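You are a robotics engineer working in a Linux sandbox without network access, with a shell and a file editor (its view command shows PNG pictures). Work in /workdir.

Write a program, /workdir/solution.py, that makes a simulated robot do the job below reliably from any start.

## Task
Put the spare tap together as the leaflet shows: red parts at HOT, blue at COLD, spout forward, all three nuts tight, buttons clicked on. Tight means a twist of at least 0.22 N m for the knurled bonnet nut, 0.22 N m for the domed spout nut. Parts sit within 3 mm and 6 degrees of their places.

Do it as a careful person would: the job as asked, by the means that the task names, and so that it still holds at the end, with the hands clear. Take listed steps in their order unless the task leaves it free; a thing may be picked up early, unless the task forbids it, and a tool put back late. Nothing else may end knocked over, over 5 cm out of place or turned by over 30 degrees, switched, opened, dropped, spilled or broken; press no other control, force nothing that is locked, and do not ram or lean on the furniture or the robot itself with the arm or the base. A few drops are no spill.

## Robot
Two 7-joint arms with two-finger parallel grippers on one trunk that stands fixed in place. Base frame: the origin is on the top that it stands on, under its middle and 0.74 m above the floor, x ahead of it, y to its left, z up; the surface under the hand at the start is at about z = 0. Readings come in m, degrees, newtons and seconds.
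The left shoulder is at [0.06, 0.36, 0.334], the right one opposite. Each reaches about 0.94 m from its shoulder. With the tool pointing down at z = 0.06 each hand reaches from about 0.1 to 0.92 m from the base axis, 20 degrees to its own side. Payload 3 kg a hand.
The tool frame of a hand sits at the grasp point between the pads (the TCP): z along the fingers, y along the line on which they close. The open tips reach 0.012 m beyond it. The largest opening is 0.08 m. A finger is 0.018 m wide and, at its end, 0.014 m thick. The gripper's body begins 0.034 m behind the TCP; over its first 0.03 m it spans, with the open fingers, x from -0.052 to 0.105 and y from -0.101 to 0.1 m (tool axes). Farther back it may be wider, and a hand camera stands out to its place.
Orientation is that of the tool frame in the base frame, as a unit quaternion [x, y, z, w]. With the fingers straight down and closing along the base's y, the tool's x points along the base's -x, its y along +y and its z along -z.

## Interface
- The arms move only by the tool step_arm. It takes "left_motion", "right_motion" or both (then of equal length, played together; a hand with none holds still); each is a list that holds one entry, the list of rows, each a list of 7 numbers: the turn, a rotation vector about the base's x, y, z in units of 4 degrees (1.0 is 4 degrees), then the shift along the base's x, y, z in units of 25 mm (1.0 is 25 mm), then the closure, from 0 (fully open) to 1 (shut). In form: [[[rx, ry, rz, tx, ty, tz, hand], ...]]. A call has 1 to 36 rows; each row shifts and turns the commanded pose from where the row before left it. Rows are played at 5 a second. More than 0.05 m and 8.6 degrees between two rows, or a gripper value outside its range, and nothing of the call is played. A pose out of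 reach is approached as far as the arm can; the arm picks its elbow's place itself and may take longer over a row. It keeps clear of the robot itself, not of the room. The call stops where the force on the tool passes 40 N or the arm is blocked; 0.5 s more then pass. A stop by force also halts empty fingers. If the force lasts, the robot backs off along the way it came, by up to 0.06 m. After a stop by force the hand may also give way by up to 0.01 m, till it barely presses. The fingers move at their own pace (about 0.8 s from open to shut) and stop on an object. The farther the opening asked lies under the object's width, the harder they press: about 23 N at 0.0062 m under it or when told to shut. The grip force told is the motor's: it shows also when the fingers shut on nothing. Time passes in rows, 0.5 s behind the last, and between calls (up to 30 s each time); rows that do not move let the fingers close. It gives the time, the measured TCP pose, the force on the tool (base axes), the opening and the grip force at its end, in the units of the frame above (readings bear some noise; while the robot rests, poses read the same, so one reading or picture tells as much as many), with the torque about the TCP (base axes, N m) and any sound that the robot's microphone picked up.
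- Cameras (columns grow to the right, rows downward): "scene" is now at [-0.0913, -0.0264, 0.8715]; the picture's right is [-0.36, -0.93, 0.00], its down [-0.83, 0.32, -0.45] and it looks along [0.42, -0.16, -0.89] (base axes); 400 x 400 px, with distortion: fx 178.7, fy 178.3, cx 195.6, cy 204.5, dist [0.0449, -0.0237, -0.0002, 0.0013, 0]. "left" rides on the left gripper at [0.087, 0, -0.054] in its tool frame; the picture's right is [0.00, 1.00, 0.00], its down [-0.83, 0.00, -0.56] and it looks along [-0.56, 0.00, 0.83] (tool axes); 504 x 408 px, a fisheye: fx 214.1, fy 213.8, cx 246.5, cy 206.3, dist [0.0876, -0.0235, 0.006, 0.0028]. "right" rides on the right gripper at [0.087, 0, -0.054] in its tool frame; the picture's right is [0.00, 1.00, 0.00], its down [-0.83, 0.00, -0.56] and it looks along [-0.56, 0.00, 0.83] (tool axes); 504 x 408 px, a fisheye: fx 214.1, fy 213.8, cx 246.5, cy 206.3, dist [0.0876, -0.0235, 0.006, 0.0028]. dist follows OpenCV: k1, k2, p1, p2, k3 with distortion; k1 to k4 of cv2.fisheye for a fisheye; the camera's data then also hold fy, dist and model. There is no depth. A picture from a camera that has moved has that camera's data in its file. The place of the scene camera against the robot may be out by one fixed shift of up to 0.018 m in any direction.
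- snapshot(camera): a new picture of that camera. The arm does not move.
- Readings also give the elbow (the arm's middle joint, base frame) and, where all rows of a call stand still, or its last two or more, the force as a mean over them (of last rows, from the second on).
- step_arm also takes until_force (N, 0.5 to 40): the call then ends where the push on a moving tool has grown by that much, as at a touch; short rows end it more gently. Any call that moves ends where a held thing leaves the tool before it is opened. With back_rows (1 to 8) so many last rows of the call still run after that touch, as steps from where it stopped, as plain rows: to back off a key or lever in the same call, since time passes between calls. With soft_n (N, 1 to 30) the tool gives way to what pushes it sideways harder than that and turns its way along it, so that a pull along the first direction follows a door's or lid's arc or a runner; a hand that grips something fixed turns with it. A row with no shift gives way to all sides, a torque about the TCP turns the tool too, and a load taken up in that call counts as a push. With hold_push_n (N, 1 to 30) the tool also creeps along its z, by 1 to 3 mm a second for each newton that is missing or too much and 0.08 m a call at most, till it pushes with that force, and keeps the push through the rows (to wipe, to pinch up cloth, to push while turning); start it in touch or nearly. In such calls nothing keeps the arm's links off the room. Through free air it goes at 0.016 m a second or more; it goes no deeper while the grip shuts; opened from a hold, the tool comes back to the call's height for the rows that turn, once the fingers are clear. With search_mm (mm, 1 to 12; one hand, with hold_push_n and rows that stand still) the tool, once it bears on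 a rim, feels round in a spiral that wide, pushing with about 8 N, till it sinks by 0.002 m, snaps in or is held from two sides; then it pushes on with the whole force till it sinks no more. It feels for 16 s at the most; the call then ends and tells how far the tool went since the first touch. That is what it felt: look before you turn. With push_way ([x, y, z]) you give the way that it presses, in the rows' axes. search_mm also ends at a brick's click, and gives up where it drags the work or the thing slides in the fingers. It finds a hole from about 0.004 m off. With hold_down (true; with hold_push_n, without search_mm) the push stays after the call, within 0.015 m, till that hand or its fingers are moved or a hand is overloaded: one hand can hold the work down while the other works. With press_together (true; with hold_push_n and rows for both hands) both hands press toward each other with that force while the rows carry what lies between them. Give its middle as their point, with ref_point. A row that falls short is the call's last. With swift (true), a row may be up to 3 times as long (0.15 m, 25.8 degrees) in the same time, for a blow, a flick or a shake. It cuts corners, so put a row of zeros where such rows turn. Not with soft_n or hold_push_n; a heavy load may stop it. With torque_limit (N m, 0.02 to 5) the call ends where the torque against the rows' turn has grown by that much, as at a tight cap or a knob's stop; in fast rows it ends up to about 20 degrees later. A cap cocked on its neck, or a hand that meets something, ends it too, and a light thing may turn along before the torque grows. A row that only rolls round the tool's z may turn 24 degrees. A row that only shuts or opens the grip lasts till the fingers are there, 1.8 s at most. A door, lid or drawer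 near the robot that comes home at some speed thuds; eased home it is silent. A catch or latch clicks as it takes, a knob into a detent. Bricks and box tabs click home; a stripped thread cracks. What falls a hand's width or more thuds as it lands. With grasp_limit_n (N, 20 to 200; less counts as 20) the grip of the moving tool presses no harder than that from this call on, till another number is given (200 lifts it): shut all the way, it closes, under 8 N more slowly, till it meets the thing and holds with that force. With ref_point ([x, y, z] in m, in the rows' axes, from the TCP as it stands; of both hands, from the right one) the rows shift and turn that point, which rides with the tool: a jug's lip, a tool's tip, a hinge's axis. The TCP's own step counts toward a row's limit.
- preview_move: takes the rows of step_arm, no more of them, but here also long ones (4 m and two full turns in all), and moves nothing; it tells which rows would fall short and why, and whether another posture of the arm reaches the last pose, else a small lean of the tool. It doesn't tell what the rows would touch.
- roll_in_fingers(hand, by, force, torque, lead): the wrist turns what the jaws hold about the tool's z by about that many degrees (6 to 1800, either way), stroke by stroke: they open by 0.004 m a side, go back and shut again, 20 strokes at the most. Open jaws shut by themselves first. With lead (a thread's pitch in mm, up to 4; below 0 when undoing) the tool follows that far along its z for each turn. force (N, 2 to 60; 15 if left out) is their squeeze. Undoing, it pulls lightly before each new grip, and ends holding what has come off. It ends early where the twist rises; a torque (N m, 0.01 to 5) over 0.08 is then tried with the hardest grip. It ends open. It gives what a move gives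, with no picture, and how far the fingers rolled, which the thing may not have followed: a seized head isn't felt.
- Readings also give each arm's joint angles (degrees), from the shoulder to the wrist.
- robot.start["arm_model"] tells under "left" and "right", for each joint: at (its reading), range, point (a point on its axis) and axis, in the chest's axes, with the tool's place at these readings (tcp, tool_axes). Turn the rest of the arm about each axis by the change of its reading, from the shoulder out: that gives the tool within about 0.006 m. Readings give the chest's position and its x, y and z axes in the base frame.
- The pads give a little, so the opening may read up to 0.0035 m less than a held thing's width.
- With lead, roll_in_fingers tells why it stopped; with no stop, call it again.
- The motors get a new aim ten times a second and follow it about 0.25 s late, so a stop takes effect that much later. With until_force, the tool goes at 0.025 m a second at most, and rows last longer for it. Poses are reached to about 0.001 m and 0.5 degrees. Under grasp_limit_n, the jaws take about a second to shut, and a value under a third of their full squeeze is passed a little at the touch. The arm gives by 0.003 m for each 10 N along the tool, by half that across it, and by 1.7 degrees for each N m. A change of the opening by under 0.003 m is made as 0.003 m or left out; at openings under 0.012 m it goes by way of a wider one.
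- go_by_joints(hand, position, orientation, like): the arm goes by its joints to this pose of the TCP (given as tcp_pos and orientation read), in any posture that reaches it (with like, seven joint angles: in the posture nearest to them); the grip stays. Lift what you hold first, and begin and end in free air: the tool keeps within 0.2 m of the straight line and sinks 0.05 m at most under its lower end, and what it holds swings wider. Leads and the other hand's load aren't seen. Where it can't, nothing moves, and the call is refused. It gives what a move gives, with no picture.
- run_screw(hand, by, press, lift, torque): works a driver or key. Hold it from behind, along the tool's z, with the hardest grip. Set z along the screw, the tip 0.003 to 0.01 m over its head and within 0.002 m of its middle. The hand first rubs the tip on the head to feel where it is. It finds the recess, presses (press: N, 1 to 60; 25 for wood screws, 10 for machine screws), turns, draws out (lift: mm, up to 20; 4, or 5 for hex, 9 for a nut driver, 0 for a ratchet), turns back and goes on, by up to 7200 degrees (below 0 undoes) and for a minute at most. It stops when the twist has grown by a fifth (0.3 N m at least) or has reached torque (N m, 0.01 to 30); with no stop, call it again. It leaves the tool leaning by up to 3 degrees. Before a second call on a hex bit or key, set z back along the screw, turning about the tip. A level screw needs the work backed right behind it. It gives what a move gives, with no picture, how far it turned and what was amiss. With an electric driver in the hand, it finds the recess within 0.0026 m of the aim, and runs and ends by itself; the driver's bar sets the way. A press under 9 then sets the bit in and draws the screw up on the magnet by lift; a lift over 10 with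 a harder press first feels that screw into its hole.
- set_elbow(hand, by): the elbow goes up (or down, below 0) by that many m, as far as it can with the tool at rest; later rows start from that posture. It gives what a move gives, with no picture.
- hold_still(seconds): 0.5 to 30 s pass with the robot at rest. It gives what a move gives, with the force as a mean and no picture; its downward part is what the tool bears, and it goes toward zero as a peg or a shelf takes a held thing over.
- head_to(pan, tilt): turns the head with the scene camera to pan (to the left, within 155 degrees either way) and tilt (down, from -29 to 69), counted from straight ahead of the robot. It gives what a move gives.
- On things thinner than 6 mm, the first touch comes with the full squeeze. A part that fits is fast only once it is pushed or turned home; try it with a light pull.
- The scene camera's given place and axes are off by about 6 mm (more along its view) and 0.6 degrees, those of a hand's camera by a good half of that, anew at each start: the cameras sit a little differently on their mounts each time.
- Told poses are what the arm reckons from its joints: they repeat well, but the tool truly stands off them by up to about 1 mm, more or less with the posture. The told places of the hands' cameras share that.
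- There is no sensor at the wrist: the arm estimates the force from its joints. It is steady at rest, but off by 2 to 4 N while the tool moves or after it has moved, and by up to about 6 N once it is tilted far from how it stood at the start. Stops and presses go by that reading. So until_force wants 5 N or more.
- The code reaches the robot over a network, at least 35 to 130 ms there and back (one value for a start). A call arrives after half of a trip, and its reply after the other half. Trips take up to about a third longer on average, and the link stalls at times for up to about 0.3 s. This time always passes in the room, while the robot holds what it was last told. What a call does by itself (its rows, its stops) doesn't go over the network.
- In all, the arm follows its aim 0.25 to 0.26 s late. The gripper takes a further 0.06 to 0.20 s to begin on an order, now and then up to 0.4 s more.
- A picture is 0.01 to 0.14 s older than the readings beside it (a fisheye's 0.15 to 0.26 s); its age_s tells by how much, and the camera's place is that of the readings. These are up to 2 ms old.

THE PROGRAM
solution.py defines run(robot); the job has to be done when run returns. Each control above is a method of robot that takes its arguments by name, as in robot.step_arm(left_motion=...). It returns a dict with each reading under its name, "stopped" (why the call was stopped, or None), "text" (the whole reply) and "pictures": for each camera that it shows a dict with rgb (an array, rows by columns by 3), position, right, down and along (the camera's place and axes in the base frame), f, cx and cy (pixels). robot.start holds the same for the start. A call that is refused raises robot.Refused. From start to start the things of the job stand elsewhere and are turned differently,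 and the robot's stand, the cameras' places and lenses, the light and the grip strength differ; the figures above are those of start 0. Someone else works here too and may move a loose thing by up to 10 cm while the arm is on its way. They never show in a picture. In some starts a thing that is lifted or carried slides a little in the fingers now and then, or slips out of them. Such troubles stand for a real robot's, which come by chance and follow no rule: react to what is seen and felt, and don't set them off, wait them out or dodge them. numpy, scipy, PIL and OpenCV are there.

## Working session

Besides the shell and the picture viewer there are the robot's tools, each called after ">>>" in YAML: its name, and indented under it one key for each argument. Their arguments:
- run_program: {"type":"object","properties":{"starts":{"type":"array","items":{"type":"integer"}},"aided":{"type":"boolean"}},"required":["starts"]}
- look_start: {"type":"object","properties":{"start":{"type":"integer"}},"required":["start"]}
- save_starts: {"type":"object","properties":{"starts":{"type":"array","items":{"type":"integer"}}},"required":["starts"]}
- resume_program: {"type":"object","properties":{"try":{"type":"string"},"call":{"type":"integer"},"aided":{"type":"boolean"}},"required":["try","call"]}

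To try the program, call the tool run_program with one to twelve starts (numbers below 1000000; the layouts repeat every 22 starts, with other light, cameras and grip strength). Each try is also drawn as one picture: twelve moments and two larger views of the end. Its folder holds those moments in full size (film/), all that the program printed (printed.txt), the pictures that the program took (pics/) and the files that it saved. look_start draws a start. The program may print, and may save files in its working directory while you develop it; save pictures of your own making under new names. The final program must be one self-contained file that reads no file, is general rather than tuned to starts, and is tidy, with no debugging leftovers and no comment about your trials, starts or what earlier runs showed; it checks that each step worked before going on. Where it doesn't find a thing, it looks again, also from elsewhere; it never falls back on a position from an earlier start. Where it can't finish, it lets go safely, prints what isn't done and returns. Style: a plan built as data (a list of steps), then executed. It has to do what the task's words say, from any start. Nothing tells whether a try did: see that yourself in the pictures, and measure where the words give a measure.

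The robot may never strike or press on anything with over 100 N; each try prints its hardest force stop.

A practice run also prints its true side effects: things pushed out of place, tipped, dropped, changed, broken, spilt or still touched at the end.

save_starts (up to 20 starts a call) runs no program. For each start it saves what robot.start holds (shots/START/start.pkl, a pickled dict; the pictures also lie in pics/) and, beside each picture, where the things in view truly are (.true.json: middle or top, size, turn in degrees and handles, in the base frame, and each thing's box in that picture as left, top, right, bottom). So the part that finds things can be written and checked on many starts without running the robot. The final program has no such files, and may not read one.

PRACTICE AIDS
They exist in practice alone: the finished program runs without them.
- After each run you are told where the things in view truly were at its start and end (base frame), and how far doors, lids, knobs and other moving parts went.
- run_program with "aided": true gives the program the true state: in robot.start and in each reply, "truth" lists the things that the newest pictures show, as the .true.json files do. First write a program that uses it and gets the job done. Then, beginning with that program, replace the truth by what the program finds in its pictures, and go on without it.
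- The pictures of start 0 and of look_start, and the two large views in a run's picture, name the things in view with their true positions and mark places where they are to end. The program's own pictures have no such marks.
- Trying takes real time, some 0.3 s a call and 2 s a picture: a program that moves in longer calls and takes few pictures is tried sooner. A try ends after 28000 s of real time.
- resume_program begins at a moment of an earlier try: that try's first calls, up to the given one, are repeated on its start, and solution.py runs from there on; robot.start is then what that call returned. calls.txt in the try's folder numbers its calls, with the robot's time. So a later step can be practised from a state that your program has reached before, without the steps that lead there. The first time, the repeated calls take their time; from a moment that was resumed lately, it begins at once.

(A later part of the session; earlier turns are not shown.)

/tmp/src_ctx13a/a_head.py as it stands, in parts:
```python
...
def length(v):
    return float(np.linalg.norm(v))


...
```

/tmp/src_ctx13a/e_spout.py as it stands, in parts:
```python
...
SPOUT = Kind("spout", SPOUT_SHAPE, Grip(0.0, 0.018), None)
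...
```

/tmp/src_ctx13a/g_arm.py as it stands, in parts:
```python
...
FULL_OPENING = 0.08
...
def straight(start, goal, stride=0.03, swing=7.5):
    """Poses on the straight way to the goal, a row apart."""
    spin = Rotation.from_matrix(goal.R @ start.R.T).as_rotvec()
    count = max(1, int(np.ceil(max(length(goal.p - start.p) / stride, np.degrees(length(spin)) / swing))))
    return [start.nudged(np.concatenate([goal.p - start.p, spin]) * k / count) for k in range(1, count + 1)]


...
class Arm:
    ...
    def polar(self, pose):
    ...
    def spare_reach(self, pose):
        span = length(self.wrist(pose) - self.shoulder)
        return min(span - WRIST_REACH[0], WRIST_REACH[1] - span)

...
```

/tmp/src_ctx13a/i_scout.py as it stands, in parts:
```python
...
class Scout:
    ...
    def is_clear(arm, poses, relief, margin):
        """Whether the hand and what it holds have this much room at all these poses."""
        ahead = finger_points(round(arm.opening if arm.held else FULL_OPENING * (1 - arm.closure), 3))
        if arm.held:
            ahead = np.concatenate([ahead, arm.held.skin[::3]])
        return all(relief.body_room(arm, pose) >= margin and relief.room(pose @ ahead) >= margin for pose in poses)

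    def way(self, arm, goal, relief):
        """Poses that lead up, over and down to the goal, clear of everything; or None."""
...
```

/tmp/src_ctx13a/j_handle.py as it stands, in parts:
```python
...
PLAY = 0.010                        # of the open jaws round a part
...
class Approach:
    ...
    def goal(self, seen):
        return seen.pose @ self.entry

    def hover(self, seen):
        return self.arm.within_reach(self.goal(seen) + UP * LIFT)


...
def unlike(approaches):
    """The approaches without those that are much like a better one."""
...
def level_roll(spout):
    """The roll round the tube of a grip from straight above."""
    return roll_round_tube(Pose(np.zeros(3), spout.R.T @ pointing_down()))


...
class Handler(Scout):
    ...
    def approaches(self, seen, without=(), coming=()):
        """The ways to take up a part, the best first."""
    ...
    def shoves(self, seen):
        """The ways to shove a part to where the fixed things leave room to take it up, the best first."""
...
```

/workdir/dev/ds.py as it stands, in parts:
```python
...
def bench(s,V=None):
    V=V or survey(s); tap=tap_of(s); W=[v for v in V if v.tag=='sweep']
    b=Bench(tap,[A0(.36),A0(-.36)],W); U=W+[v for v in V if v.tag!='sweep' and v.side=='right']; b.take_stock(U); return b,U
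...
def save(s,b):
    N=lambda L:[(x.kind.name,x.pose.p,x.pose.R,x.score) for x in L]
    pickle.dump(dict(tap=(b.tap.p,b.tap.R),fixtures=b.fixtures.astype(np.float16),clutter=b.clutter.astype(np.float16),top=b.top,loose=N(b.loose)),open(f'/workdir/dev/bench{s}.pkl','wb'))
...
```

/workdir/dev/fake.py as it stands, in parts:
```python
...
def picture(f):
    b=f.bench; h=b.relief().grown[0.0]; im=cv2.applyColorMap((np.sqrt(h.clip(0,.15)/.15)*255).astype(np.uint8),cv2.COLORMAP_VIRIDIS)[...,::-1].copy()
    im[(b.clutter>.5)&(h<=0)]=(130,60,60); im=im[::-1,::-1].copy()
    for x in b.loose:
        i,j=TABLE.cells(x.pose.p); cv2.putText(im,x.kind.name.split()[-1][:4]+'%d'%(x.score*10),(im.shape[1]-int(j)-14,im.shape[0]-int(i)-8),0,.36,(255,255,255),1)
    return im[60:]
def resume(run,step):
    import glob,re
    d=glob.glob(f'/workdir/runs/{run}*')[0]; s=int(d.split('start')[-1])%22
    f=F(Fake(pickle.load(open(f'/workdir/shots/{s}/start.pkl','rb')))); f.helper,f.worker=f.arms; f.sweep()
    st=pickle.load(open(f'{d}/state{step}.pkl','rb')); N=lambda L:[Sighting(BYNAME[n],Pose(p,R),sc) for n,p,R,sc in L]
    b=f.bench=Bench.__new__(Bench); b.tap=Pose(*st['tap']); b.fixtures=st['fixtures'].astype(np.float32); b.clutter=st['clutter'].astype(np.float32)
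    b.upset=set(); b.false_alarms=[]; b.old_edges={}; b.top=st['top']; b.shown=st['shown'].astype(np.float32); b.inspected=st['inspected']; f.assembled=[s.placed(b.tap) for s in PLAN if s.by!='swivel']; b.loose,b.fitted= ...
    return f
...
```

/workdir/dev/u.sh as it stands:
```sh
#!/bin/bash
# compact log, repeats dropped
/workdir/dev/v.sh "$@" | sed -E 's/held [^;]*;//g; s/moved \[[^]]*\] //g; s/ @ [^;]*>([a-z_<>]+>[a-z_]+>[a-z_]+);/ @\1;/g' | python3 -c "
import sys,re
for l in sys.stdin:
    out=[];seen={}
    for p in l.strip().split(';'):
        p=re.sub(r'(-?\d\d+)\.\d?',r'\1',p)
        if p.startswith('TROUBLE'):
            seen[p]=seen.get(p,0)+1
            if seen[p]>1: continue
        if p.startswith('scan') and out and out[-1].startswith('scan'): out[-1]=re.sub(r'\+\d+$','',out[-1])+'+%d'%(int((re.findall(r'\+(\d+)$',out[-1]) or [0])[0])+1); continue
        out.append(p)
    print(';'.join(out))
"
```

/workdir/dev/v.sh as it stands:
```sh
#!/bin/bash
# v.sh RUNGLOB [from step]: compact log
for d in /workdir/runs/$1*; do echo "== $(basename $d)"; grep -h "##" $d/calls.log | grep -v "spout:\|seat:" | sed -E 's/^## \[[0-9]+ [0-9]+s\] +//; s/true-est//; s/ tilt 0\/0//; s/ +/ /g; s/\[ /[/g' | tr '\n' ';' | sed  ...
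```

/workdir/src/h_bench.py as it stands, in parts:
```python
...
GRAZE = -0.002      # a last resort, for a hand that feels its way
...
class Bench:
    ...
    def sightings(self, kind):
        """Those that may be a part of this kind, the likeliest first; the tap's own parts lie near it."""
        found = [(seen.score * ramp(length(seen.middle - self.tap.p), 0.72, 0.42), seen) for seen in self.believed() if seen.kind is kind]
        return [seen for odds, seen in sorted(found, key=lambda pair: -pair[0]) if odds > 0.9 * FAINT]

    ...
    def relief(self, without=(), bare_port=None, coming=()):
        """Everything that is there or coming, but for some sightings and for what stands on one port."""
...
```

>>> run_program:
  starts: [79,72,81,67,76,77]
  aided: true

```text
start 79: the program ran to its end; ended at 1373 s after 973 calls; force stops 1, the hardest at 40 N; side effects: none; picture: runs/051_start79/film.png
truly, at the start (base frame, m): rubber valve seat middle [0.469, 0.042, 0.006], turned 37.0 degrees; red cartridge middle [0.146, -0.22, 0.03], turned -28.0 degrees; acrylic knob middle [0.392, 0.036, 0.016], turned -90.0 degrees; rubber valve seat middle [0.142, -0.267, 0.006], turned -132.0 degrees; blue cartridge middle [0.169, 0.026, 0.03], turned 51.0 degrees; acrylic knob middle [0.234, 0.074, 0.016], turned 110.0 degrees; spray diverter middle [0.341, -0.022, 0.017], turned -141.0 degrees; nylon bearing ring middle [0.139, -0.039, 0.004], turned -77.0 degrees; nylon bearing ring middle [0.203, -0.208, 0.004], turned 71.0 degrees; swivel spout middle [0.233, -0.406, 0.027], turned -9.0 degrees; knurled bonnet nut middle [0.115, 0.086, 0.008], turned -7.0 degrees; red index button middle [0.337, -0.299, 0.005], turned -4.0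 degrees; knurled bonnet nut middle [0.309, 0.042, 0.008], turned -34.0 degrees; blue index button middle [0.379, -0.284, 0.005], turned 66.0 degrees; domed spout nut middle [0.505, 0.097, 0.013], turned 119.0 degrees; spout rest middle [0.288, -0.432, 0.023], turned -92.0 degrees
truly, at the end (base frame, m): red cartridge middle [0.44, -0.098, 0.078], turned 1.0 degrees; acrylic knob middle [0.44, -0.098, 0.086], turned -108.0 degrees; rubber valve seat middle [0.439, -0.302, 0.042], turned -82.0 degrees; blue cartridge middle [0.44, -0.302, 0.078], turned -26.0 degrees; acrylic knob middle [0.44, -0.302, 0.086], turned 54.0 degrees; nylon bearing ring middle [0.139, -0.039, 0.004], turned -77.0 degrees; swivel spout middle [0.233, -0.406, 0.027], turned -9.0 degrees; knurled bonnet nut middle [0.44, -0.098, 0.06], turned -10.0 degrees; knurled bonnet nut middle [0.44, -0.302, 0.06], turned -3.0 degrees; blue index button middle [0.44, -0.302, 0.107], turned 102.0 degrees; domed spout nut middle [0.505, 0.097, 0.013], turned 119.0 degrees; can opener shell middle [0.31, 0.558, 0.054], turned -90.0 degrees; large drive gear middle [0.395, 0.76, 0.009], turned -90.0 degrees; iron foot weight middle [0.45, 0.55, 0.016], turned 0.0 degrees; spout rest middle [0.288, -0.432, 0.023], turned -92.0 degrees
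Trouble: the hand met something over the rubber seat.
Trouble: no arm finds a way to the spout.
Trouble: no arm finds a way to the spout.
Trouble: no arm finds a way to the spout.
Trouble: no arm finds a way to the spout.
Trouble: no arm finds a way to the spout.
Trouble: no arm finds a way to the spout.
Trouble: no arm finds a way to the spout.
Not done: spout on the post.
Not done: spout facing forward.
Not done: bearing ring on the post.
Not done: domed nut on the post.
Not done: spout facing forward.
[973 1372s] end

start 72: the program ran to its end; ended at 1452 s after 1056 calls; force stops 0; side effects: none; picture: runs/051_start72/film.png
truly, at the start (base frame, m): rubber valve seat middle [0.506, -0.08, 0.006], turned -101.0 degrees; red cartridge middle [0.161, -0.214, 0.03], turned -163.0 degrees; acrylic knob middle [0.347, 0.212, 0.016], turned 40.0 degrees; rubber valve seat middle [0.302, -0.172, 0.006], turned -9.0 degrees; blue cartridge middle [0.337, -0.049, 0.03], turned -144.0 degrees; acrylic knob middle [0.602, 0.123, 0.016], turned 82.0 degrees; nylon bearing ring middle [0.259, -0.224, 0.004], turned -29.0 degrees; nylon bearing ring middle [0.254, -0.297, 0.004], turned -51.0 degrees; swivel spout middle [0.326, -0.43, 0.026], turned -180.0 degrees; knurled bonnet nut middle [0.355, 0.132, 0.008], turned 103.0 degrees; red index button middle [0.392, -0.314, 0.005], turned -96.0 degrees; knurled bonnet nut middle [0.394, 0.067, 0.008], turned 166.0 degrees; blue index button middle [0.346, -0.315, 0.005], turned -95.0 degrees; domed spout nut middle [0.458, 0.076, 0.013], turned -43.0 degrees; tap leaflet middle [0.629, -0.15, 0.133], turned -90.0 degrees; spout rest middle [0.344, -0.395, 0.023], turned -89.0 degrees
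truly, at the end (base frame, m): rubber valve seat middle [0.441, -0.252, 0.042], turned -72.0 degrees; acrylic knob middle [0.44, -0.048, 0.086], turned -16.0 degrees; rubber valve seat middle [0.44, -0.048, 0.042], turned 22.0 degrees; blue cartridge middle [0.44, -0.251, 0.078], turned 169.0 degrees; acrylic knob middle [0.44, -0.251, 0.086], turned 124.0 degrees; nylon bearing ring middle [0.44, -0.15, 0.054], turned 10.0 degrees; nylon bearing ring middle [0.441, -0.15, 0.092], turned -44.0 degrees; swivel spout middle [0.36, -0.152, 0.094], turned -89.0 degrees; knurled bonnet nut middle [0.44, -0.252, 0.06], turned 128.0 degrees; red index button middle [0.44, -0.048, 0.107], turned -84.0 degrees; knurled bonnet nut middle [0.44, -0.048, 0.06], turned -44.0 degrees; blue index button middle [0.44, -0.251, 0.107], turned -92.0 degrees; domed spout nut middle [0.44, -0.15, 0.109], turned 30.0 degrees; can opener shell middle [0.31, 0.608, 0.054], turned -90.0 degrees; iron foot weight middle [0.45, 0.6, 0.016], turned 0.0 degrees
Trouble: the bonnet nut at COLD does not come tight.
Trouble: the right arm was stopped: stopped in row 5 (right hand): the held thing left the tool; the commanded pose is now the measured one.
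The tap is assembled.
[1056 1452s] end

start 81: the program ran to its end; ended at 1411 s after 944 calls; force stops 1, the hardest at 40 N; side effects: none; picture: runs/051_start81/film.png
truly, at the start (base frame, m): red cartridge middle [0.321, 0.242, 0.03], turned -8.0 degrees; acrylic knob middle [0.41, 0.117, 0.016], turned -165.0 degrees; rubber valve seat middle [0.383, 0.26, 0.006], turned -36.0 degrees; blue cartridge middle [0.307, -0.006, 0.03], turned -42.0 degrees; acrylic knob middle [0.505, 0.113, 0.016], turned 115.0 degrees; spray diverter middle [0.39, 0.039, 0.017], turned 79.0 degrees; nylon bearing ring middle [0.286, -0.115, 0.004], turned -130.0 degrees; nylon bearing ring middle [0.098, -0.183, 0.004], turned 163.0 degrees; swivel spout middle [0.274, -0.421, 0.033], turned -2.0 degrees; knurled bonnet nut middle [0.155, 0.208, 0.008], turned -159.0 degrees; red index button middle [0.279, -0.216, 0.005], turned -150.0 degrees; knurled bonnet nut middle [0.239, 0.142, 0.008], turned -100.0 degrees; blue index button middle [0.264, -0.286, 0.005], turned -171.0 degrees; domed spout nut middle [0.295, 0.061, 0.013], turned -65.0 degrees; can opener leaflet middle [0.579, 0.44, 0.133], turned -90.0 degrees; tap leaflet middle [0.56, -0.162, 0.133], turned -85.0 degrees
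truly, at the end (base frame, m): acrylic knob middle [0.39, -0.252, 0.086], turned 159.0 degrees; blue cartridge middle [0.39, -0.252, 0.078], turned -78.0 degrees; acrylic knob middle [0.39, -0.048, 0.086], turned 179.0 degrees; nylon bearing ring middle [0.39, -0.15, 0.054], turned 132.0 degrees; swivel spout middle [0.31, -0.149, 0.094], turned -91.0 degrees; knurled bonnet nut middle [0.39, -0.252, 0.06], turned -72.0 degrees; blue index button middle [0.39, -0.252, 0.107], turned 142.0 degrees; domed spout nut middle [0.39, -0.15, 0.109], turned 22.0 degrees; iron foot weight middle [0.4, 0.6, 0.016], turned 0.0 degrees; pump leaflet middle [0.579, -0.728, 0.133], turned -90.0 degrees; percolator leaflet middle [0.579, -0.952, 0.523], turned -90.0 degrees
Trouble: the hand met something over the rubber seat.
Trouble: the hand met something over the rubber seat.
Trouble: the hand met something over the rubber seat.
The tap is assembled.
[944 1410s] end

start 67: the program ran to its end; ended at 1280 s after 877 calls; force stops 0; side effects: none; picture: runs/051_start67/film.png
truly, at the start (base frame, m): rubber valve seat middle [0.314, -0.313, 0.006], turned 6.0 degrees; red cartridge middle [0.44, 0.117, 0.03], turned 144.0 degrees; acrylic knob middle [0.212, 0.067, 0.016], turned -176.0 degrees; rubber valve seat middle [0.228, -0.234, 0.006], turned -4.0 degrees; blue cartridge middle [0.309, -0.07, 0.03], turned 24.0 degrees; acrylic knob middle [0.424, 0.013, 0.016], turned 65.0 degrees; spray diverter middle [0.337, -0.209, 0.017], turned -21.0 degrees; nylon bearing ring middle [0.122, -0.071, 0.004], turned 136.0 degrees; nylon bearing ring middle [0.255, -0.283, 0.004], turned -2.0 degrees; swivel spout middle [0.379, -0.444, 0.025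], turned -31.0 degrees; knurled bonnet nut middle [0.274, 0.067, 0.008], turned -108.0 degrees; red index button middle [0.36, -0.308, 0.005], turned -75.0 degrees; knurled bonnet nut middle [0.315, 0.167, 0.008], turned 53.0 degrees; blue index button middle [0.317, -0.256, 0.005], turned -40.0 degrees; domed spout nut middle [0.338, 0.003, 0.013], turned -110.0 degrees; tap leaflet middle [0.626, -0.21, 0.133], turned -89.0 degrees
truly, at the end (base frame, m): red cartridge middle [0.44, -0.098, 0.078], turned 127.0 degrees; acrylic knob middle [0.44, -0.302, 0.086], turned 117.0 degrees; blue cartridge middle [0.441, -0.302, 0.078], turned -12.0 degrees; acrylic knob middle [0.44, -0.098, 0.086], turned 68.0 degrees; spray diverter middle [0.441, -0.2, 0.097], turned -18.0 degrees; nylon bearing ring middle [0.44, -0.2, 0.054], turned 65.0 degrees; nylon bearing ring middle [0.441, -0.2, 0.092], turned 64.0 degrees; swivel spout middle [0.36, -0.2, 0.094], turned -90.0 degrees; knurled bonnet nut middle [0.44, -0.302, 0.06], turned -123.0 degrees; red index button middle [0.44, -0.098, 0.107], turned -22.0 degrees; knurled bonnet nut middle [0.44, -0.098, 0.06], turned 139.0 degrees; blue index button middle [0.441, -0.302, 0.107], turned -37.0 degrees; domed spout nut middle [0.44, -0.2, 0.109], turned -26.0 degrees; can opener shell middle [0.31, 0.558, 0.054], turned -90.0 degrees; spout rest middle [0.382, -0.442, 0.023], turned -94.0 degrees
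The tap is assembled.
[877 1280s] end

start 76: the program ran to its end; ended at 1439 s after 955 calls; force stops 0; side effects: none; picture: runs/051_start76/film.png
truly, at the start (base frame, m): rubber valve seat middle [0.445, -0.006, 0.006], turned 133.0 degrees; red cartridge middle [0.291, -0.215, 0.03], turned 122.0 degrees; acrylic knob middle [0.326, -0.052, 0.016], turned -61.0 degrees; rubber valve seat middle [0.291, -0.324, 0.006], turned 58.0 degrees; blue cartridge middle [0.311, 0.168, 0.03], turned 94.0 degrees; acrylic knob middle [0.215, -0.216, 0.016], turned 112.0 degrees; spray diverter middle [0.47, 0.108, 0.017], turned 38.0 degrees; nylon bearing ring middle [0.195, -0.377, 0.004], turned 180.0 degrees; nylon bearing ring middle [0.223, -0.299, 0.004], turned 22.0 degrees; swivel spout middle [0.344, -0.344, 0.016], turned -97.0 degrees; knurled bonnet nut middle [0.059, -0.124, 0.008], turned 117.0 degrees; red index button middle [0.332, -0.148, 0.005], turned 145.0 degrees; knurled bonnet nut middle [0.272, 0.08, 0.008], turned 20.0 degrees; blue index button middle [0.342, -0.276, 0.005], turned -83.0 degrees; domed spout nut middle [0.362, 0.057, 0.013], turned 135.0 degrees; tap leaflet middle [0.632, -0.236, 0.133], turned -89.0 degrees
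truly, at the end (base frame, m): acrylic knob middle [0.441, -0.302, 0.086], turned -107.0 degrees; blue cartridge middle [0.441, -0.302, 0.078], turned 37.0 degrees; acrylic knob middle [0.44, -0.098, 0.086], turned 105.0 degrees; nylon bearing ring middle [0.44, -0.2, 0.054], turned 54.0 degrees; swivel spout middle [0.36, -0.198, 0.094], turned -92.0 degrees; knurled bonnet nut middle [0.44, -0.098, 0.06], turned -134.0 degrees; knurled bonnet nut middle [0.44, -0.302, 0.06], turned 48.0 degrees; blue index button middle [0.441, -0.302, 0.107], turned -59.0 degrees; domed spout nut middle [0.44, -0.2, 0.109], turned -132.0 degrees; motor rotor middle [0.31, 0.757, 0.046], turned -90.0 degrees; can opener shell middle [0.31, 0.558, 0.054], turned -90.0 degrees; shaft holder middle [0.31, 0.805, 0.01], turned -90.0 degrees; large drive gear middle [0.395, 0.76, 0.009], turned -90.0 degrees; iron foot weight middle [0.45, 0.55, 0.016], turned 0.0 degrees; spout rest middle [0.347, -0.446, 0.023], turned -89.0 degrees
The tap is assembled.
[955 1439s] end

start 77: the program ran to its end; ended at 2874 s after 1851 calls; force stops 1, the hardest at 40 N; side effects: none; picture: runs/051_start77/film.png
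truly, at the start (base frame, m): rubber valve seat middle [0.434, -0.147, 0.006], turned -47.0 degrees; red cartridge middle [0.156, -0.242, 0.03], turned -147.0 degrees; acrylic knob middle [0.342, -0.374, 0.016], turned -34.0 degrees; rubber valve seat middle [0.305, -0.247, 0.006], turned 49.0 degrees; blue cartridge middle [0.132, -0.188, 0.03], turned -69.0 degrees; acrylic knob middle [0.536, -0.096, 0.016], turned 73.0 degrees; spray diverter middle [0.391, -0.225, 0.017], turned 127.0 degrees; nylon bearing ring middle [0.19, -0.463, 0.004], turned -129.0 degrees; nylon bearing ring middle [0.364, -0.512, 0.004], turned -110.0 degrees; swivel spout middle [0.243, -0.549, 0.016], turned 96.0 degrees; knurled bonnet nut middle [0.278, -0.146, 0.008], turned 12.0 degrees; red index button middle [0.271, -0.496, 0.005], turned 12.0 degrees; knurled bonnet nut middle [0.203, -0.081, 0.008], turned -50.0 degrees; blue index button middle [0.296, -0.554, 0.005], turned -151.0 degrees; domed spout nut middle [0.426, 0.013, 0.013], turned -149.0 degrees; can opener leaflet middle [0.629, 0.19, 0.133], turned -90.0 degrees
truly, at the end (base frame, m): acrylic knob middle [0.44, -0.501, 0.086], turned -53.0 degrees; acrylic knob middle [0.44, -0.298, 0.086], turned 48.0 degrees; spray diverter middle [0.44, -0.4, 0.097], turned 90.0 degrees; nylon bearing ring middle [0.44, -0.4, 0.054], turned -151.0 degrees; nylon bearing ring middle [0.441, -0.4, 0.092], turned -98.0 degrees; swivel spout middle [0.36, -0.4, 0.094], turned -90.0 degrees; knurled bonnet nut middle [0.44, -0.502, 0.06], turned 52.0 degrees; red index button middle [0.44, -0.298, 0.107], turned 56.0 degrees; knurled bonnet nut middle [0.44, -0.298, 0.06], turned -11.0 degrees; blue index button middle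 [0.44, -0.501, 0.107], turned -128.0 degrees; domed spout nut middle [0.44, -0.4, 0.109], turned -82.0 degrees; motor rotor middle [0.31, 0.557, 0.046], turned -90.0 degrees; spout rest middle [0.317, -0.642, 0.023], turned -89.0 degrees; shaft holder middle [0.31, 0.605, 0.01], turned -90.0 degrees; large drive gear middle [0.395, 0.56, 0.009], turned -90.0 degrees
Trouble: the right arm was stopped: stopped in row 5 (right hand): the held thing left the tool; the commanded pose is now the measured one.
Trouble: the left arm was stopped: stopped in row 13 (left hand): the held thing left the tool; the commanded pose is now the measured one.
Trouble: the knob at HOT does not go in.
The tap is assembled.
[1851 2874s] end
```

```bash
cd /workdir; for s in 79 81; do echo == $s; dev/u.sh 051_start$s | cut -c1-900 | grep -i "trouble\|shove\|aside\|tap\|:0\."; done
```

```text
== 79
tap [440 -199 -0. ] 0.19 [array([0. , 0.3, 0.3, -2.8, 3.3, -3.4]), array([0.5, 0.9, 4.5, -5.2, 3. , -8.5])];scan [379 -283 4.6];
0 rubber seat at HOT;close blue button [379 -284] right lean7 None;scan [379 -284 4.6];close blue button [379 -284] right lean7 0.37 [-2.6 3.7 0. ];c9 ;set aside blue button [376 -556 0.];close bearing ring [203 -207] right lean30 0.98 [-0.2 -0.5 0. ];set aside bearing ring [312 116 0. ];close rubber seat [469 42] right lean0 0.89 [0.1 -0.8 0. ];port [0.1 -0.3];foot -0.0 [1.7 -0.8 2.7] ;done [0.9 -0.5 0. ];
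1 rubber seat at COLD;close rubber seat [142 -267] right lean50 0.75 [-0.1 -0.7 0. ];TROUBLE the hand met something over the rubber seat @fetch>take>come_down;
1 rubber seat at COLD;close rubber seat [142 -266] right lean45 0.92 [-0.4 -1. 0. ];c24 SHOVE unsuited;scan [142 -237 5.3]+1;examined rubber seat 0.61 [270 -348 8.7] -> None;examined rubber seat 0.84 [142 -243 5.3] -> 0.84 [-0.1 0.4 0. ];close rubber seat [142 -243] left lean45 0.45 [0.3 0.6 0. ];c35 SHOVE unsuited;scan [116 -229 5.3];examined rubber seat 0.61 [128 -238 5.3] -> 0.65 [-0.5 -0.5 0. ];close red cartridge [146 -220] right lean40 0.87 [-1.3 -1. 0. ];c10 unsuited;set aside red cartridge [328 -108 0.];close rubber seat [128 -237] right lean45 0.79 [0.3 -0.7 0. ];c13 unsuited;set aside rubber seat [312 -588 0.];scan [312 -588 5.3];examined rubber seat 0.94 [313 -589 5.3] -> 0.96 [-0.1 0.4 0. ];close rubber seat [313 -588] right lean0 0.90 [-0.9 -0.1 0. ];port [0.3 0.6];foot 0.2 [-0.4 -1.1 0.6] ;done [-2. -1.5 0. ];
12 spout on the post;TROUBLE no arm finds a way to the spout @fetch>take>come_down;
12 spout on the post;TROUBLE no arm finds a way to the spout @fetch>take>come_down;
12 spout on the post;scan [235 -398 22];TROUBLE no arm finds a way to the spout @fetch>take>come_down;
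12 spout on the post;TROUBLE no arm finds a way to the spout @fetch>take>come_down;
12 spout on the post;TROUBLE no arm finds a way to the spout @fetch>take>come_down;
12 spout on the post;TROUBLE no arm finds a way to the spout @fetch>take>come_down;
12 spout on the post;TROUBLE no arm finds a way to the spout @fetch>take>come_down;end;
== 81
tap [390 -149 0. ] 0.11 [array([-0.9, -1.4, -5.2, -5.9, 1.3, 1.2]), array([-0.8, -2. , -3.2, -7.9, 1.4, -0.9])];
0 rubber seat at HOT;close bearing ring [286 -114] right lean0 0.96 [0.1 -1.4 0. ];set aside bearing ring [328 132 0. ];close rubber seat [382 259] right lean0 None;scan [382 259 5.3];close rubber seat [118 0.5] right lean22 0.84 [1. 0.7 0. ];c15 ;port [0.4 1.5];foot 0.2 [2. 0.9 1.7] ;done [-41 359 -36 ];
1 rubber seat at COLD;close rubber seat [348 313] right lean15 0.84 [0.6 -0.7 0. ];TROUBLE the hand met something over the rubber seat @fetch>take>come_down;
1 rubber seat at COLD;close rubber seat [348 313] left lean15 0.84 [-0.6 0.4 0. ];TROUBLE the hand met something over the rubber seat @fetch>take>come_down;
1 rubber seat at COLD;close rubber seat [349 312] right lean15 0.84 [1. 0.1 0. ];TROUBLE the hand met something over the rubber seat @fetch>take>come_down;
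5 bonnet nut at COLD;close bonnet nut [155 207] right lean15 0.93 [1. -0.3 0. ];c7 unsuited;set aside bonnet nut [248 115 0. ];close bonnet nut [248 115] right lean0 0.95 [1.6 0.3 0. ];port [0. 0.];foot 0.9 [0.3 -0.6 1.1] ;turned 1198;done [-0.4 -0.4 0. ];
9 blue button at COLD;close blue button [264 -285] left lean15 0.48 [-1. -0.9 0. ];c14 unsuited;set aside blue button [248 116 0.];close blue button [248 116] right lean0 0.73 [1.5 0.2 0. ];port [0. 0.];foot 0.3 [1.5 0.5 0. ] heard: snap;done [-0.4 -0.4 0. ];
12 spout on the post;close spout [277 -334] right lean30 0.89 [-0.8 -1.3 1.7] tilt 17/16 yaw -2.0/-1;c14 unsuited;scan [312 -572 21];set aside spout [234 -571 1.9];close spout [234 -571] right lean11 1.12 [0.7 -1.1 1.7] tilt 11/10 yaw 90/90;foot 0.0 [0.2 -2.2 -2.1];
```

View /workdir/runs/051_start79/film.png

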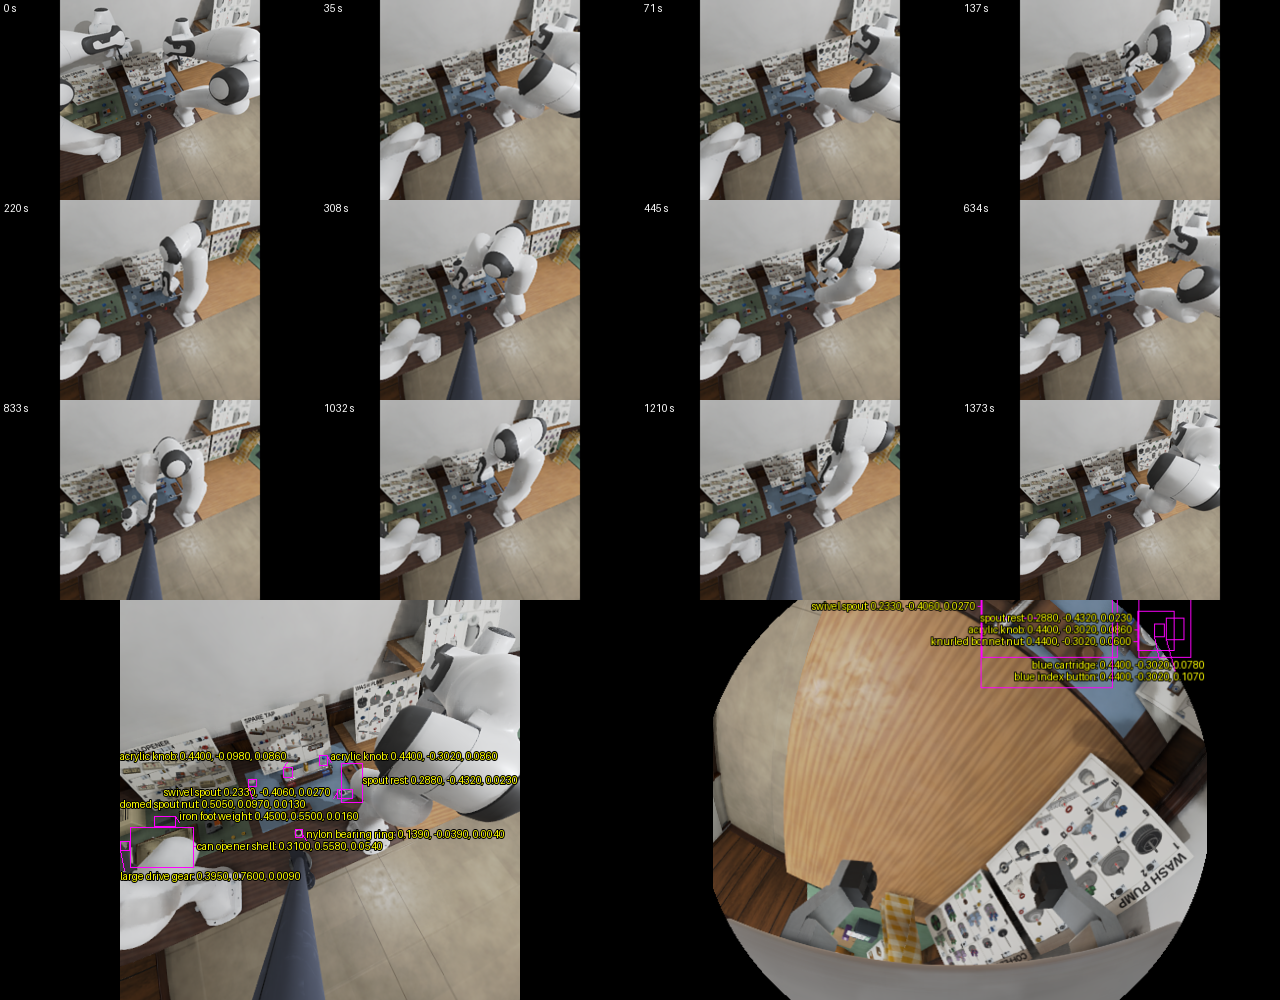

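```bash
cd /workdir; dev/build.sh dev/lib.py >/dev/null 2>&1; cat dev/build.sh; cat dev/fake.py | head -90; grep -n "STEP 12" -A14 runs/051_start79/calls.log | cut -c1-260 | head -50
```

```text
#!/bin/bash
# usage: build.sh out extra...
cd /workdir; out=$1; shift; cat src/[a-y]_*.py "$@" > $out
from data import *
import lib
Arm.grips=lambda s:True
class Fake:
    class Refused(Exception): pass
    def __init__(s,start):
        s.start=start; s.st=dict(start); s.n=0; s.rows=0
    def set_elbow(s,**k): return dict(s.st,text='')
    def preview_move(s,**k): return {'text':''}
    def step_arm(s,**k):
        s.n+=1
        for side in('left','right'):
            if side+'_motion' in k:
                p=np.array(s.st[side+'_tcp_pos']); R=Rotation.from_quat(s.st[side+'_orientation'])
                for r in k[side+'_motion'][0]:
                    assert length(r[3:6])*0.025<0.0501 and (length(r[:3])*4<8.6 or length(r[:2])<0.05),r
                    p=p+np.array(r[3:6])*0.025; R=Rotation.from_rotvec(np.array(r[:3])*4,degrees=True)*R; s.rows+=1
                s.st[side+'_tcp_pos']=p; s.st[side+'_orientation']=R.as_quat(); s.st[side+'_opening']=0.08*(1-r[6])
        return dict(s.st,stopped='t' if 'torque_limit' in k else None,text='heard: snap')
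class F(Fitter):
    def look_closely(s,arm,seen,relief):
        P=arm.polar(arm.pose); a=s.A[0]; print(arm.side[0],seen.kind.name.split()[-1],*(seen.pose.p[:2]*1000).round().astype(int),'L%.0f c%.0f'%(length(P[3:5]),a.cost)+(' SHOVE%s'%(a.shove[:2]*1000).round() if a.shove is not None else ' off%.0f'%(a.grasp.local(a.entry.p)[1]*1000) if abs(a.grasp.local(a.entry.p)[1])>.001 else ''),end=';') if a.cost>8 or not a.suits else None; return seen
    def come_down(s,seen,A): s.A=A; return super().come_down(seen,A)
    def look_for(s,seen):
        if seen.score<.38: print('look',end=';'); return
        if seen not in s.bench.loose: seen.score=.9; s.bench.loose.append(seen)
    def scan(s,p,h=0): return []
    def find(s,kind,count=1):
        f=[x for x in s.bench.sightings(kind) if x.score>.38][:count]
        if not f: print('MISSING',kind.name,end=';')
        return f or [Sighting(kind,Pose(vec(.4,-.65,0)))]
    def sight_port(s,st,axis): return axis
    def line_up(s,axis,R,h): s.worker.move(Pose(axis+UP*h,R)@s.worker.held.pose.inverse()); return axis
    def confirm(s,*a): pass
    def screw(s,*a): pass
    def sight_fitted_spout(s,sp):
        if not all(s.peek(sp.middle,h,.1) for h in (100,260)): print('NOPEEK',end=';')
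    def swing(s,sp,a): print('swing%.0f'%a,end=';'); super().swing(sp,a)
    def hand_over(s,g): t=super().hand_over(g); gr=t.held.pose.inverse(); print(' pass',t.side[0],round(TUBE.local(gr.p)[0]*1000),round(roll_round_tube(gr)),end=';'); return t
    @staticmethod
    def check_grip(a): pass
class V0:
    tool=Pose(np.zeros(3))
    def blank(s,p): pass
Arm.look=lambda s:V0()

import os
def setup(s):
    f=F(Fake(pickle.load(open(f'/workdir/shots/{s%22}/start.pkl','rb')))); f.helper,f.worker=f.arms; f.sweep(); path=f'/workdir/dev/bench{s}.pkl'
    if not os.path.exists(path):
        V,tap,T,C=scene(s); W=[v for v in V if v.tag in('survey','calib')]
        b=Bench(tap,f.arms,W); b.take_stock(W); N=lambda L:[(x.kind.name,x.pose.p,x.pose.R,x.score) for x in L]
        pickle.dump(dict(tap=(tap.p,tap.R),fixtures=b.fixtures.astype(np.float16),clutter=b.clutter.astype(np.float16),loose=N(b.loose)),open(path,'wb'))
    st=pickle.load(open(path,'rb'))
    b=f.bench=Bench.__new__(Bench); b.tap=Pose(*st['tap']); b.fixtures=st['fixtures'].astype(np.float32); b.clutter=st['clutter'].astype(np.float32)
    X=TABLE.xy[...,0]-b.tap.p[0]; i=TABLE.cells(b.tap.p+vec(.25,0,0))[0]; band=(X>0.255)&(X<.283)&(b.fixtures>0.8)&(TABLE.xy[...,1]-b.tap.p[1]>-.528)
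    b.fixtures=np.where(band,b.fixtures[i][None,:]*(b.fixtures[i][None,:]<.8),b.fixtures)
    b.loose=[Sighting(BYNAME[n],Pose(p,R),sc) for n,p,R,sc in st['loose']]; b.fitted=[]; b.upset=set(); b.false_alarms=[]; b.old_edges={}; b.top=st.get('top',TABLE.xy[...,1]>-.55); b.inspected=[]
    return f
def picture(f):
    b=f.bench; h=b.relief().grown[0.0]; im=cv2.applyColorMap((np.sqrt(h.clip(0,.15)/.15)*255).astype(np.uint8),cv2.COLORMAP_VIRIDIS)[...,::-1].copy()
    im[(b.clutter>.5)&(h<=0)]=(130,60,60); im=im[::-1,::-1].copy()
    for x in b.loose:
        i,j=TABLE.cells(x.pose.p); cv2.putText(im,x.kind.name.split()[-1][:4]+'%d'%(x.score*10),(im.shape[1]-int(j)-14,im.shape[0]-int(i)-8),0,.36,(255,255,255),1)
    return im[60:]
def resume(run,step):
    import glob,re
    d=glob.glob(f'/workdir/runs/{run}*')[0]; s=int(d.split('start')[-1])%22
    f=F(Fake(pickle.load(open(f'/workdir/shots/{s}/start.pkl','rb')))); f.helper,f.worker=f.arms; f.sweep()
    st=pickle.load(open(f'{d}/state{step}.pkl','rb')); N=lambda L:[Sighting(BYNAME[n],Pose(p,R),sc) for n,p,R,sc in L]
    b=f.bench=Bench.__new__(Bench); b.tap=Pose(*st['tap']); b.fixtures=st['fixtures'].astype(np.float32); b.clutter=st['clutter'].astype(np.float32)
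    b.upset=set(); b.false_alarms=[]; b.old_edges={}; b.top=st['top']; b.shown=st['shown'].astype(np.float32); b.inspected=st['inspected']; f.assembled=[s.placed(b.tap) for s in PLAN if s.by!='swivel']; b.loose,b.fitted=N(st['loose']),N(st['fitted'])
    return f
if __name__=='__main__':
  for s in map(int,sys.argv[1:]):
    f=setup(s); print('START',s,end=': ')
    t0=time.time()
    for a,st in [(f.find_all,PLAN)]+[(f.carry_out,st) for st in PLAN]:
        if not f.insist(a,st): print('FAILED',end=''); f.worker.held=f.helper.held=None
        print(end='|')
    print(' %.0fs'%(time.time()-t0),flush=True)
946:## [927 1312s] STEP 12 spout on the post
947-929 1318 come_down r 21 rz-133 dz209.0 c0.40  [ 239.7 -671.9  359.6] F [-0.4 -0.6 -0.1] Tz-0.12 op47.5 gf0  
948-930 set_elbow {'hand': 'right', 'by': 0.3} []
949-931 preview_move {} ['left hand would fall short: row 23, 24, 25, 26, 27, 28 (row 23: the arm would meet the other arm; short by 0.028 m and 2.0 degrees; another posture of the arm reaches the last pose)']
950-932 preview_move {} ['left hand would fall short: row 23, 24, 25, 26, 27, 28 (row 23: the arm would meet the other arm; short by 0.022 m and 2.0 degrees; no clear posture reaches the last pose from here; it does with the t']
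951-## [932 1319s] TROUBLE no arm finds a way to the spout @ carry_out>fetch>take>come_down
952-933 1321  l 3 rz0 dz0.0 c0.65  [240.  672.2 359.8] F [-0.4 -2.3  0.7] Tz-0.08 op28.0 gf0  
953-934 1322  r 3 rz0 dz0.0 c0.40  [ 240.  -671.9  359.7] F [ 1.   0.2 -0.2] Tz-0.10 op47.5 gf0  
954:## [934 1322s] STEP 12 spout on the post
955-935 preview_move {} ['left hand would fall short: row 23, 24, 25, 26, 27, 28 (row 23: the arm would meet the other arm; short by 0.028 m and 2.0 degrees; another posture of the arm reaches the last pose)']
956-936 preview_move {} ['left hand would fall short: row 23, 24, 25, 26, 27, 28 (row 23: the arm would meet the other arm; short by 0.022 m and 2.0 degrees; no clear posture reaches the last pose from here; it does with the t']
957-## [936 1322s] TROUBLE no arm finds a way to the spout @ carry_out>fetch>take>come_down
958-937 1325  l 3 rz0 dz0.0 c0.65  [240.  672.1 359.8] F [-0.4 -2.3  0.8] Tz-0.08 op28.0 gf0  
959-938 1326  r 3 rz0 dz0.0 c0.40  [ 240.  -671.9  359.7] F [ 1.2  0.4 -0.1] Tz-0.09 op47.5 gf0  
960:## [938 1326s] STEP 12 spout on the post
961-## [938 1326s]   scan [ 235.1 -398.9   22.6]
962-940 1331 scan r 21 rz60 dz-216.4 c0.00  [ 321.1 -353.6  142.6] F [ 0.3 -1.4  0.9] Tz0.00 op79.5 gf0  
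963-941 1331 scan r 1 rz0 dz0.0 c0.00  [ 321.1 -353.6  142.7] F [ 0.1 -1.4  0.8] Tz0.00 op79.5 gf0  
964-942 snapshot {'camera': 'right'} []
965-944 1337 scan r 22 rz-60 dz216.8 c0.00  [ 239.4 -671.4  359.5] F [ 1.6  1.  -0.7] Tz-0.02 op79.5 gf0  
966-945 preview_move {} ['left hand would fall short: row 24, 25 (row 24: the arm would meet the other arm; short by 0.01 m and 0.0 degrees; no clear posture reaches the last pose from here; it does with the tool turned by [-1']
967-946 preview_move {} ['left hand would fall short: row 25 (row 25: the arm would meet the other arm; short by 0.019 m and 0.0 degrees; no clear posture reaches the last pose from here; it does with the tool turned by [-10.0']
968-947 preview_move {} ['left hand would fall short: row 23, 24 (row 23: the arm would meet the other arm; short by 0.022 m and 1.0 degrees; another posture of the arm reaches the last pose)']
969-949 1340 scan r 14 rz30 dz-216.8 c0.00  [ 275.4 -483.8  142.5] F [ 1.  -1.3 -1. ] Tz0.01 op79.5 gf0  
970-950 1341 scan r 1 rz0 dz0.0 c0.00  [ 275.4 -483.9  142.7] F [ 1.  -1.3 -0.8] Tz0.00 op79.5 gf0  
971-951 snapshot {'camera': 'right'} []
972-953 1348 come_down r 15 rz-30 dz216.8 c0.00  [ 240.  -671.7  360.2] F [-0.8 -0.2 -0.3] Tz-0.17 op79.5 gf0  
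973-954 preview_move {} ['left hand would fall short: row 24, 25, 26, 27, 28 (row 24: the arm would meet the other arm; short by 0.019 m and 2.0 degrees; another posture of the arm reaches the last pose)']
974-955 preview_move {} ['left hand would fall short: row 25, 26, 27, 28, 29, 30 (row 25: the arm would meet the other arm; short by 0.054 m and 0.0 degrees; another posture of the arm reaches the last pose)']
--
978:## [957 1351s] STEP 12 spout on the post
979-958 preview_move {} ['left hand would fall short: row 24, 25, 26, 27, 28 (row 24: the arm would meet the other arm; short by 0.019 m and 2.0 degrees; another posture of the arm reaches the last pose)']
980-959 preview_move {} ['left hand would fall short: row 23, 24, 25, 26, 27, 28 (row 23: the arm would meet the other arm; short by 0.021 m and 2.0 degrees; no clear posture reaches the last pose from here; it does with the t']
981-## [959 1351s] TROUBLE no arm finds a way to the spout @ carry_out>fetch>take>come_down
982-960 1356  l 3 rz0 dz0.0 c0.65  [240.  672.1 359.7] F [ 0.7 -2.6  0.9] Tz-0.10 op28.0 gf0  
983-961 1357  r 3 rz0 dz0.0 c0.00  [ 240.1 -671.6  360.1] F [-0.6 -0.2 -0.4] Tz-0.16 op79.5 gf0  
984:## [961 1357s] STEP 12 spout on the post
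985-962 preview_move {} ['left hand would fall short: row 24, 25, 26, 27, 28 (row 24: the arm would meet the other arm; short by 0.019 m and 2.0 degrees; another posture of the arm reaches the last pose)']
986-963 preview_move {} ['left hand would fall short: row 23, 24, 25, 26, 27, 28 (row 23: the arm would meet the other arm; short by 0.021 m and 2.0 degrees; no clear posture reaches the last pose from here; it does with the t']
987-## [963 1357s] TROUBLE no arm finds a way to the spout @ carry_out>fetch>take>come_down
988-964 1362  l 3 rz0 dz0.0 c0.65  [240.  672.1 359.8] F [ 0.7 -2.6  1. ] Tz-0.09 op28.0 gf0  
989-965 1363  r 3 rz0 dz0.0 c0.00  [ 240.1 -671.6  360.1] F [-0.6 -0.1 -0.7] Tz-0.17 op79.5 gf0  
990:## [965 1363s] STEP 12 spout on the post
991-966 preview_move {} ['left hand would fall short: row 24, 25, 26, 27, 28 (row 24: the arm would meet the other arm; short by 0.019 m and 2.0 degrees; another posture of the arm reaches the last pose)']
992-967 preview_move {} ['left hand would fall short: row 23, 24, 25, 26, 27, 28 (row 23: the arm would meet the other arm; short by 0.021 m and 2.0 degrees; no clear posture reaches the last pose from here; it does with the t']
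993-## [967 1363s] TROUBLE no arm finds a way to the spout @ carry_out>fetch>take>come_down
994-968 1366  l 3 rz0 dz0.0 c0.65  [240.  672.1 359.8] F [ 0.6 -2.5  1. ] Tz-0.10 op28.0 gf0  
995-969 1367  r 3 rz0 dz0.0 c0.00  [ 240.1 -671.6  360.1] F [-0.5 -0.3 -0.6] Tz-0.16 op79.5 gf0  
996:## [969 1367s] STEP 12 spout on the post
997-970 preview_move {} ['left hand would fall short: row 24, 25, 26, 27, 28 (row 24: the arm would meet the other arm; short by 0.019 m and 2.0 degrees; another posture of the arm reaches the last pose)']
```

```bash
cd /workdir/dev; export OMP_NUM_THREADS=1 OPENBLAS_NUM_THREADS=1; cat > t80.py <<'E'
from fake import *
f=resume('051_start79',12)
from PIL import Image
Image.fromarray(picture(f)).save('/tmp/a.png')
sp=f.bench.sightings(SPOUT)[0]
print(sp.pose.p,sp.pose.R.round(2),level_roll(sp.pose))
A=f.approaches(sp); print(len(A))
rel=f.bench.relief(without=[sp]); ev=f.bench.relief()
for a in itertools.islice(unlike(A),40):
    arm=a.arm; arm.closure=1-max(sp.width+PLAY,a.opening)/FULL_OPENING
    h,g=a.hover(sp),a.goal(sp)
    slant=[p for p in straight(h,g,.006) if length((p.p-g.p)[:2])>.003]
    print(arm.side,'%.0f'%a.cost,(g.p*1000).round(),'pol',arm.polar(g).round(2),'spare %.3f'%arm.spare_reach(g),'hover',((h.p-g.p)*1000).round(),f.is_clear(arm,slant,ev,GRAZE),f.way(arm,h,rel) is not None)
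t=time.time(); S=f.shoves(sp); print(len(S),time.time()-t,[(a.arm.side,round(a.cost),(a.shove*1000).round()) for a in S[:5]])
E
python t80.py
```

```text
[ 0.25 -0.32  0.01] [[-0.14  0.99 -0.03]
 [-0.96 -0.15 -0.24]
 [-0.24 -0.01  0.97]] 0.5043463546998481
6
left 23 [ 241. -368.   23.] pol [-76.03   0.75   0.02 -25.5  -10.34 -20.35] spare 0.065 hover [ 0. -0. 40.] True True
left 34 [ 241. -369.   24.] pol [-76.05   0.75   0.02 -20.01   3.95 -23.  ] spare 0.023 hover [ 0. -0. 40.] True True
0 0.03442120552062988 []
```

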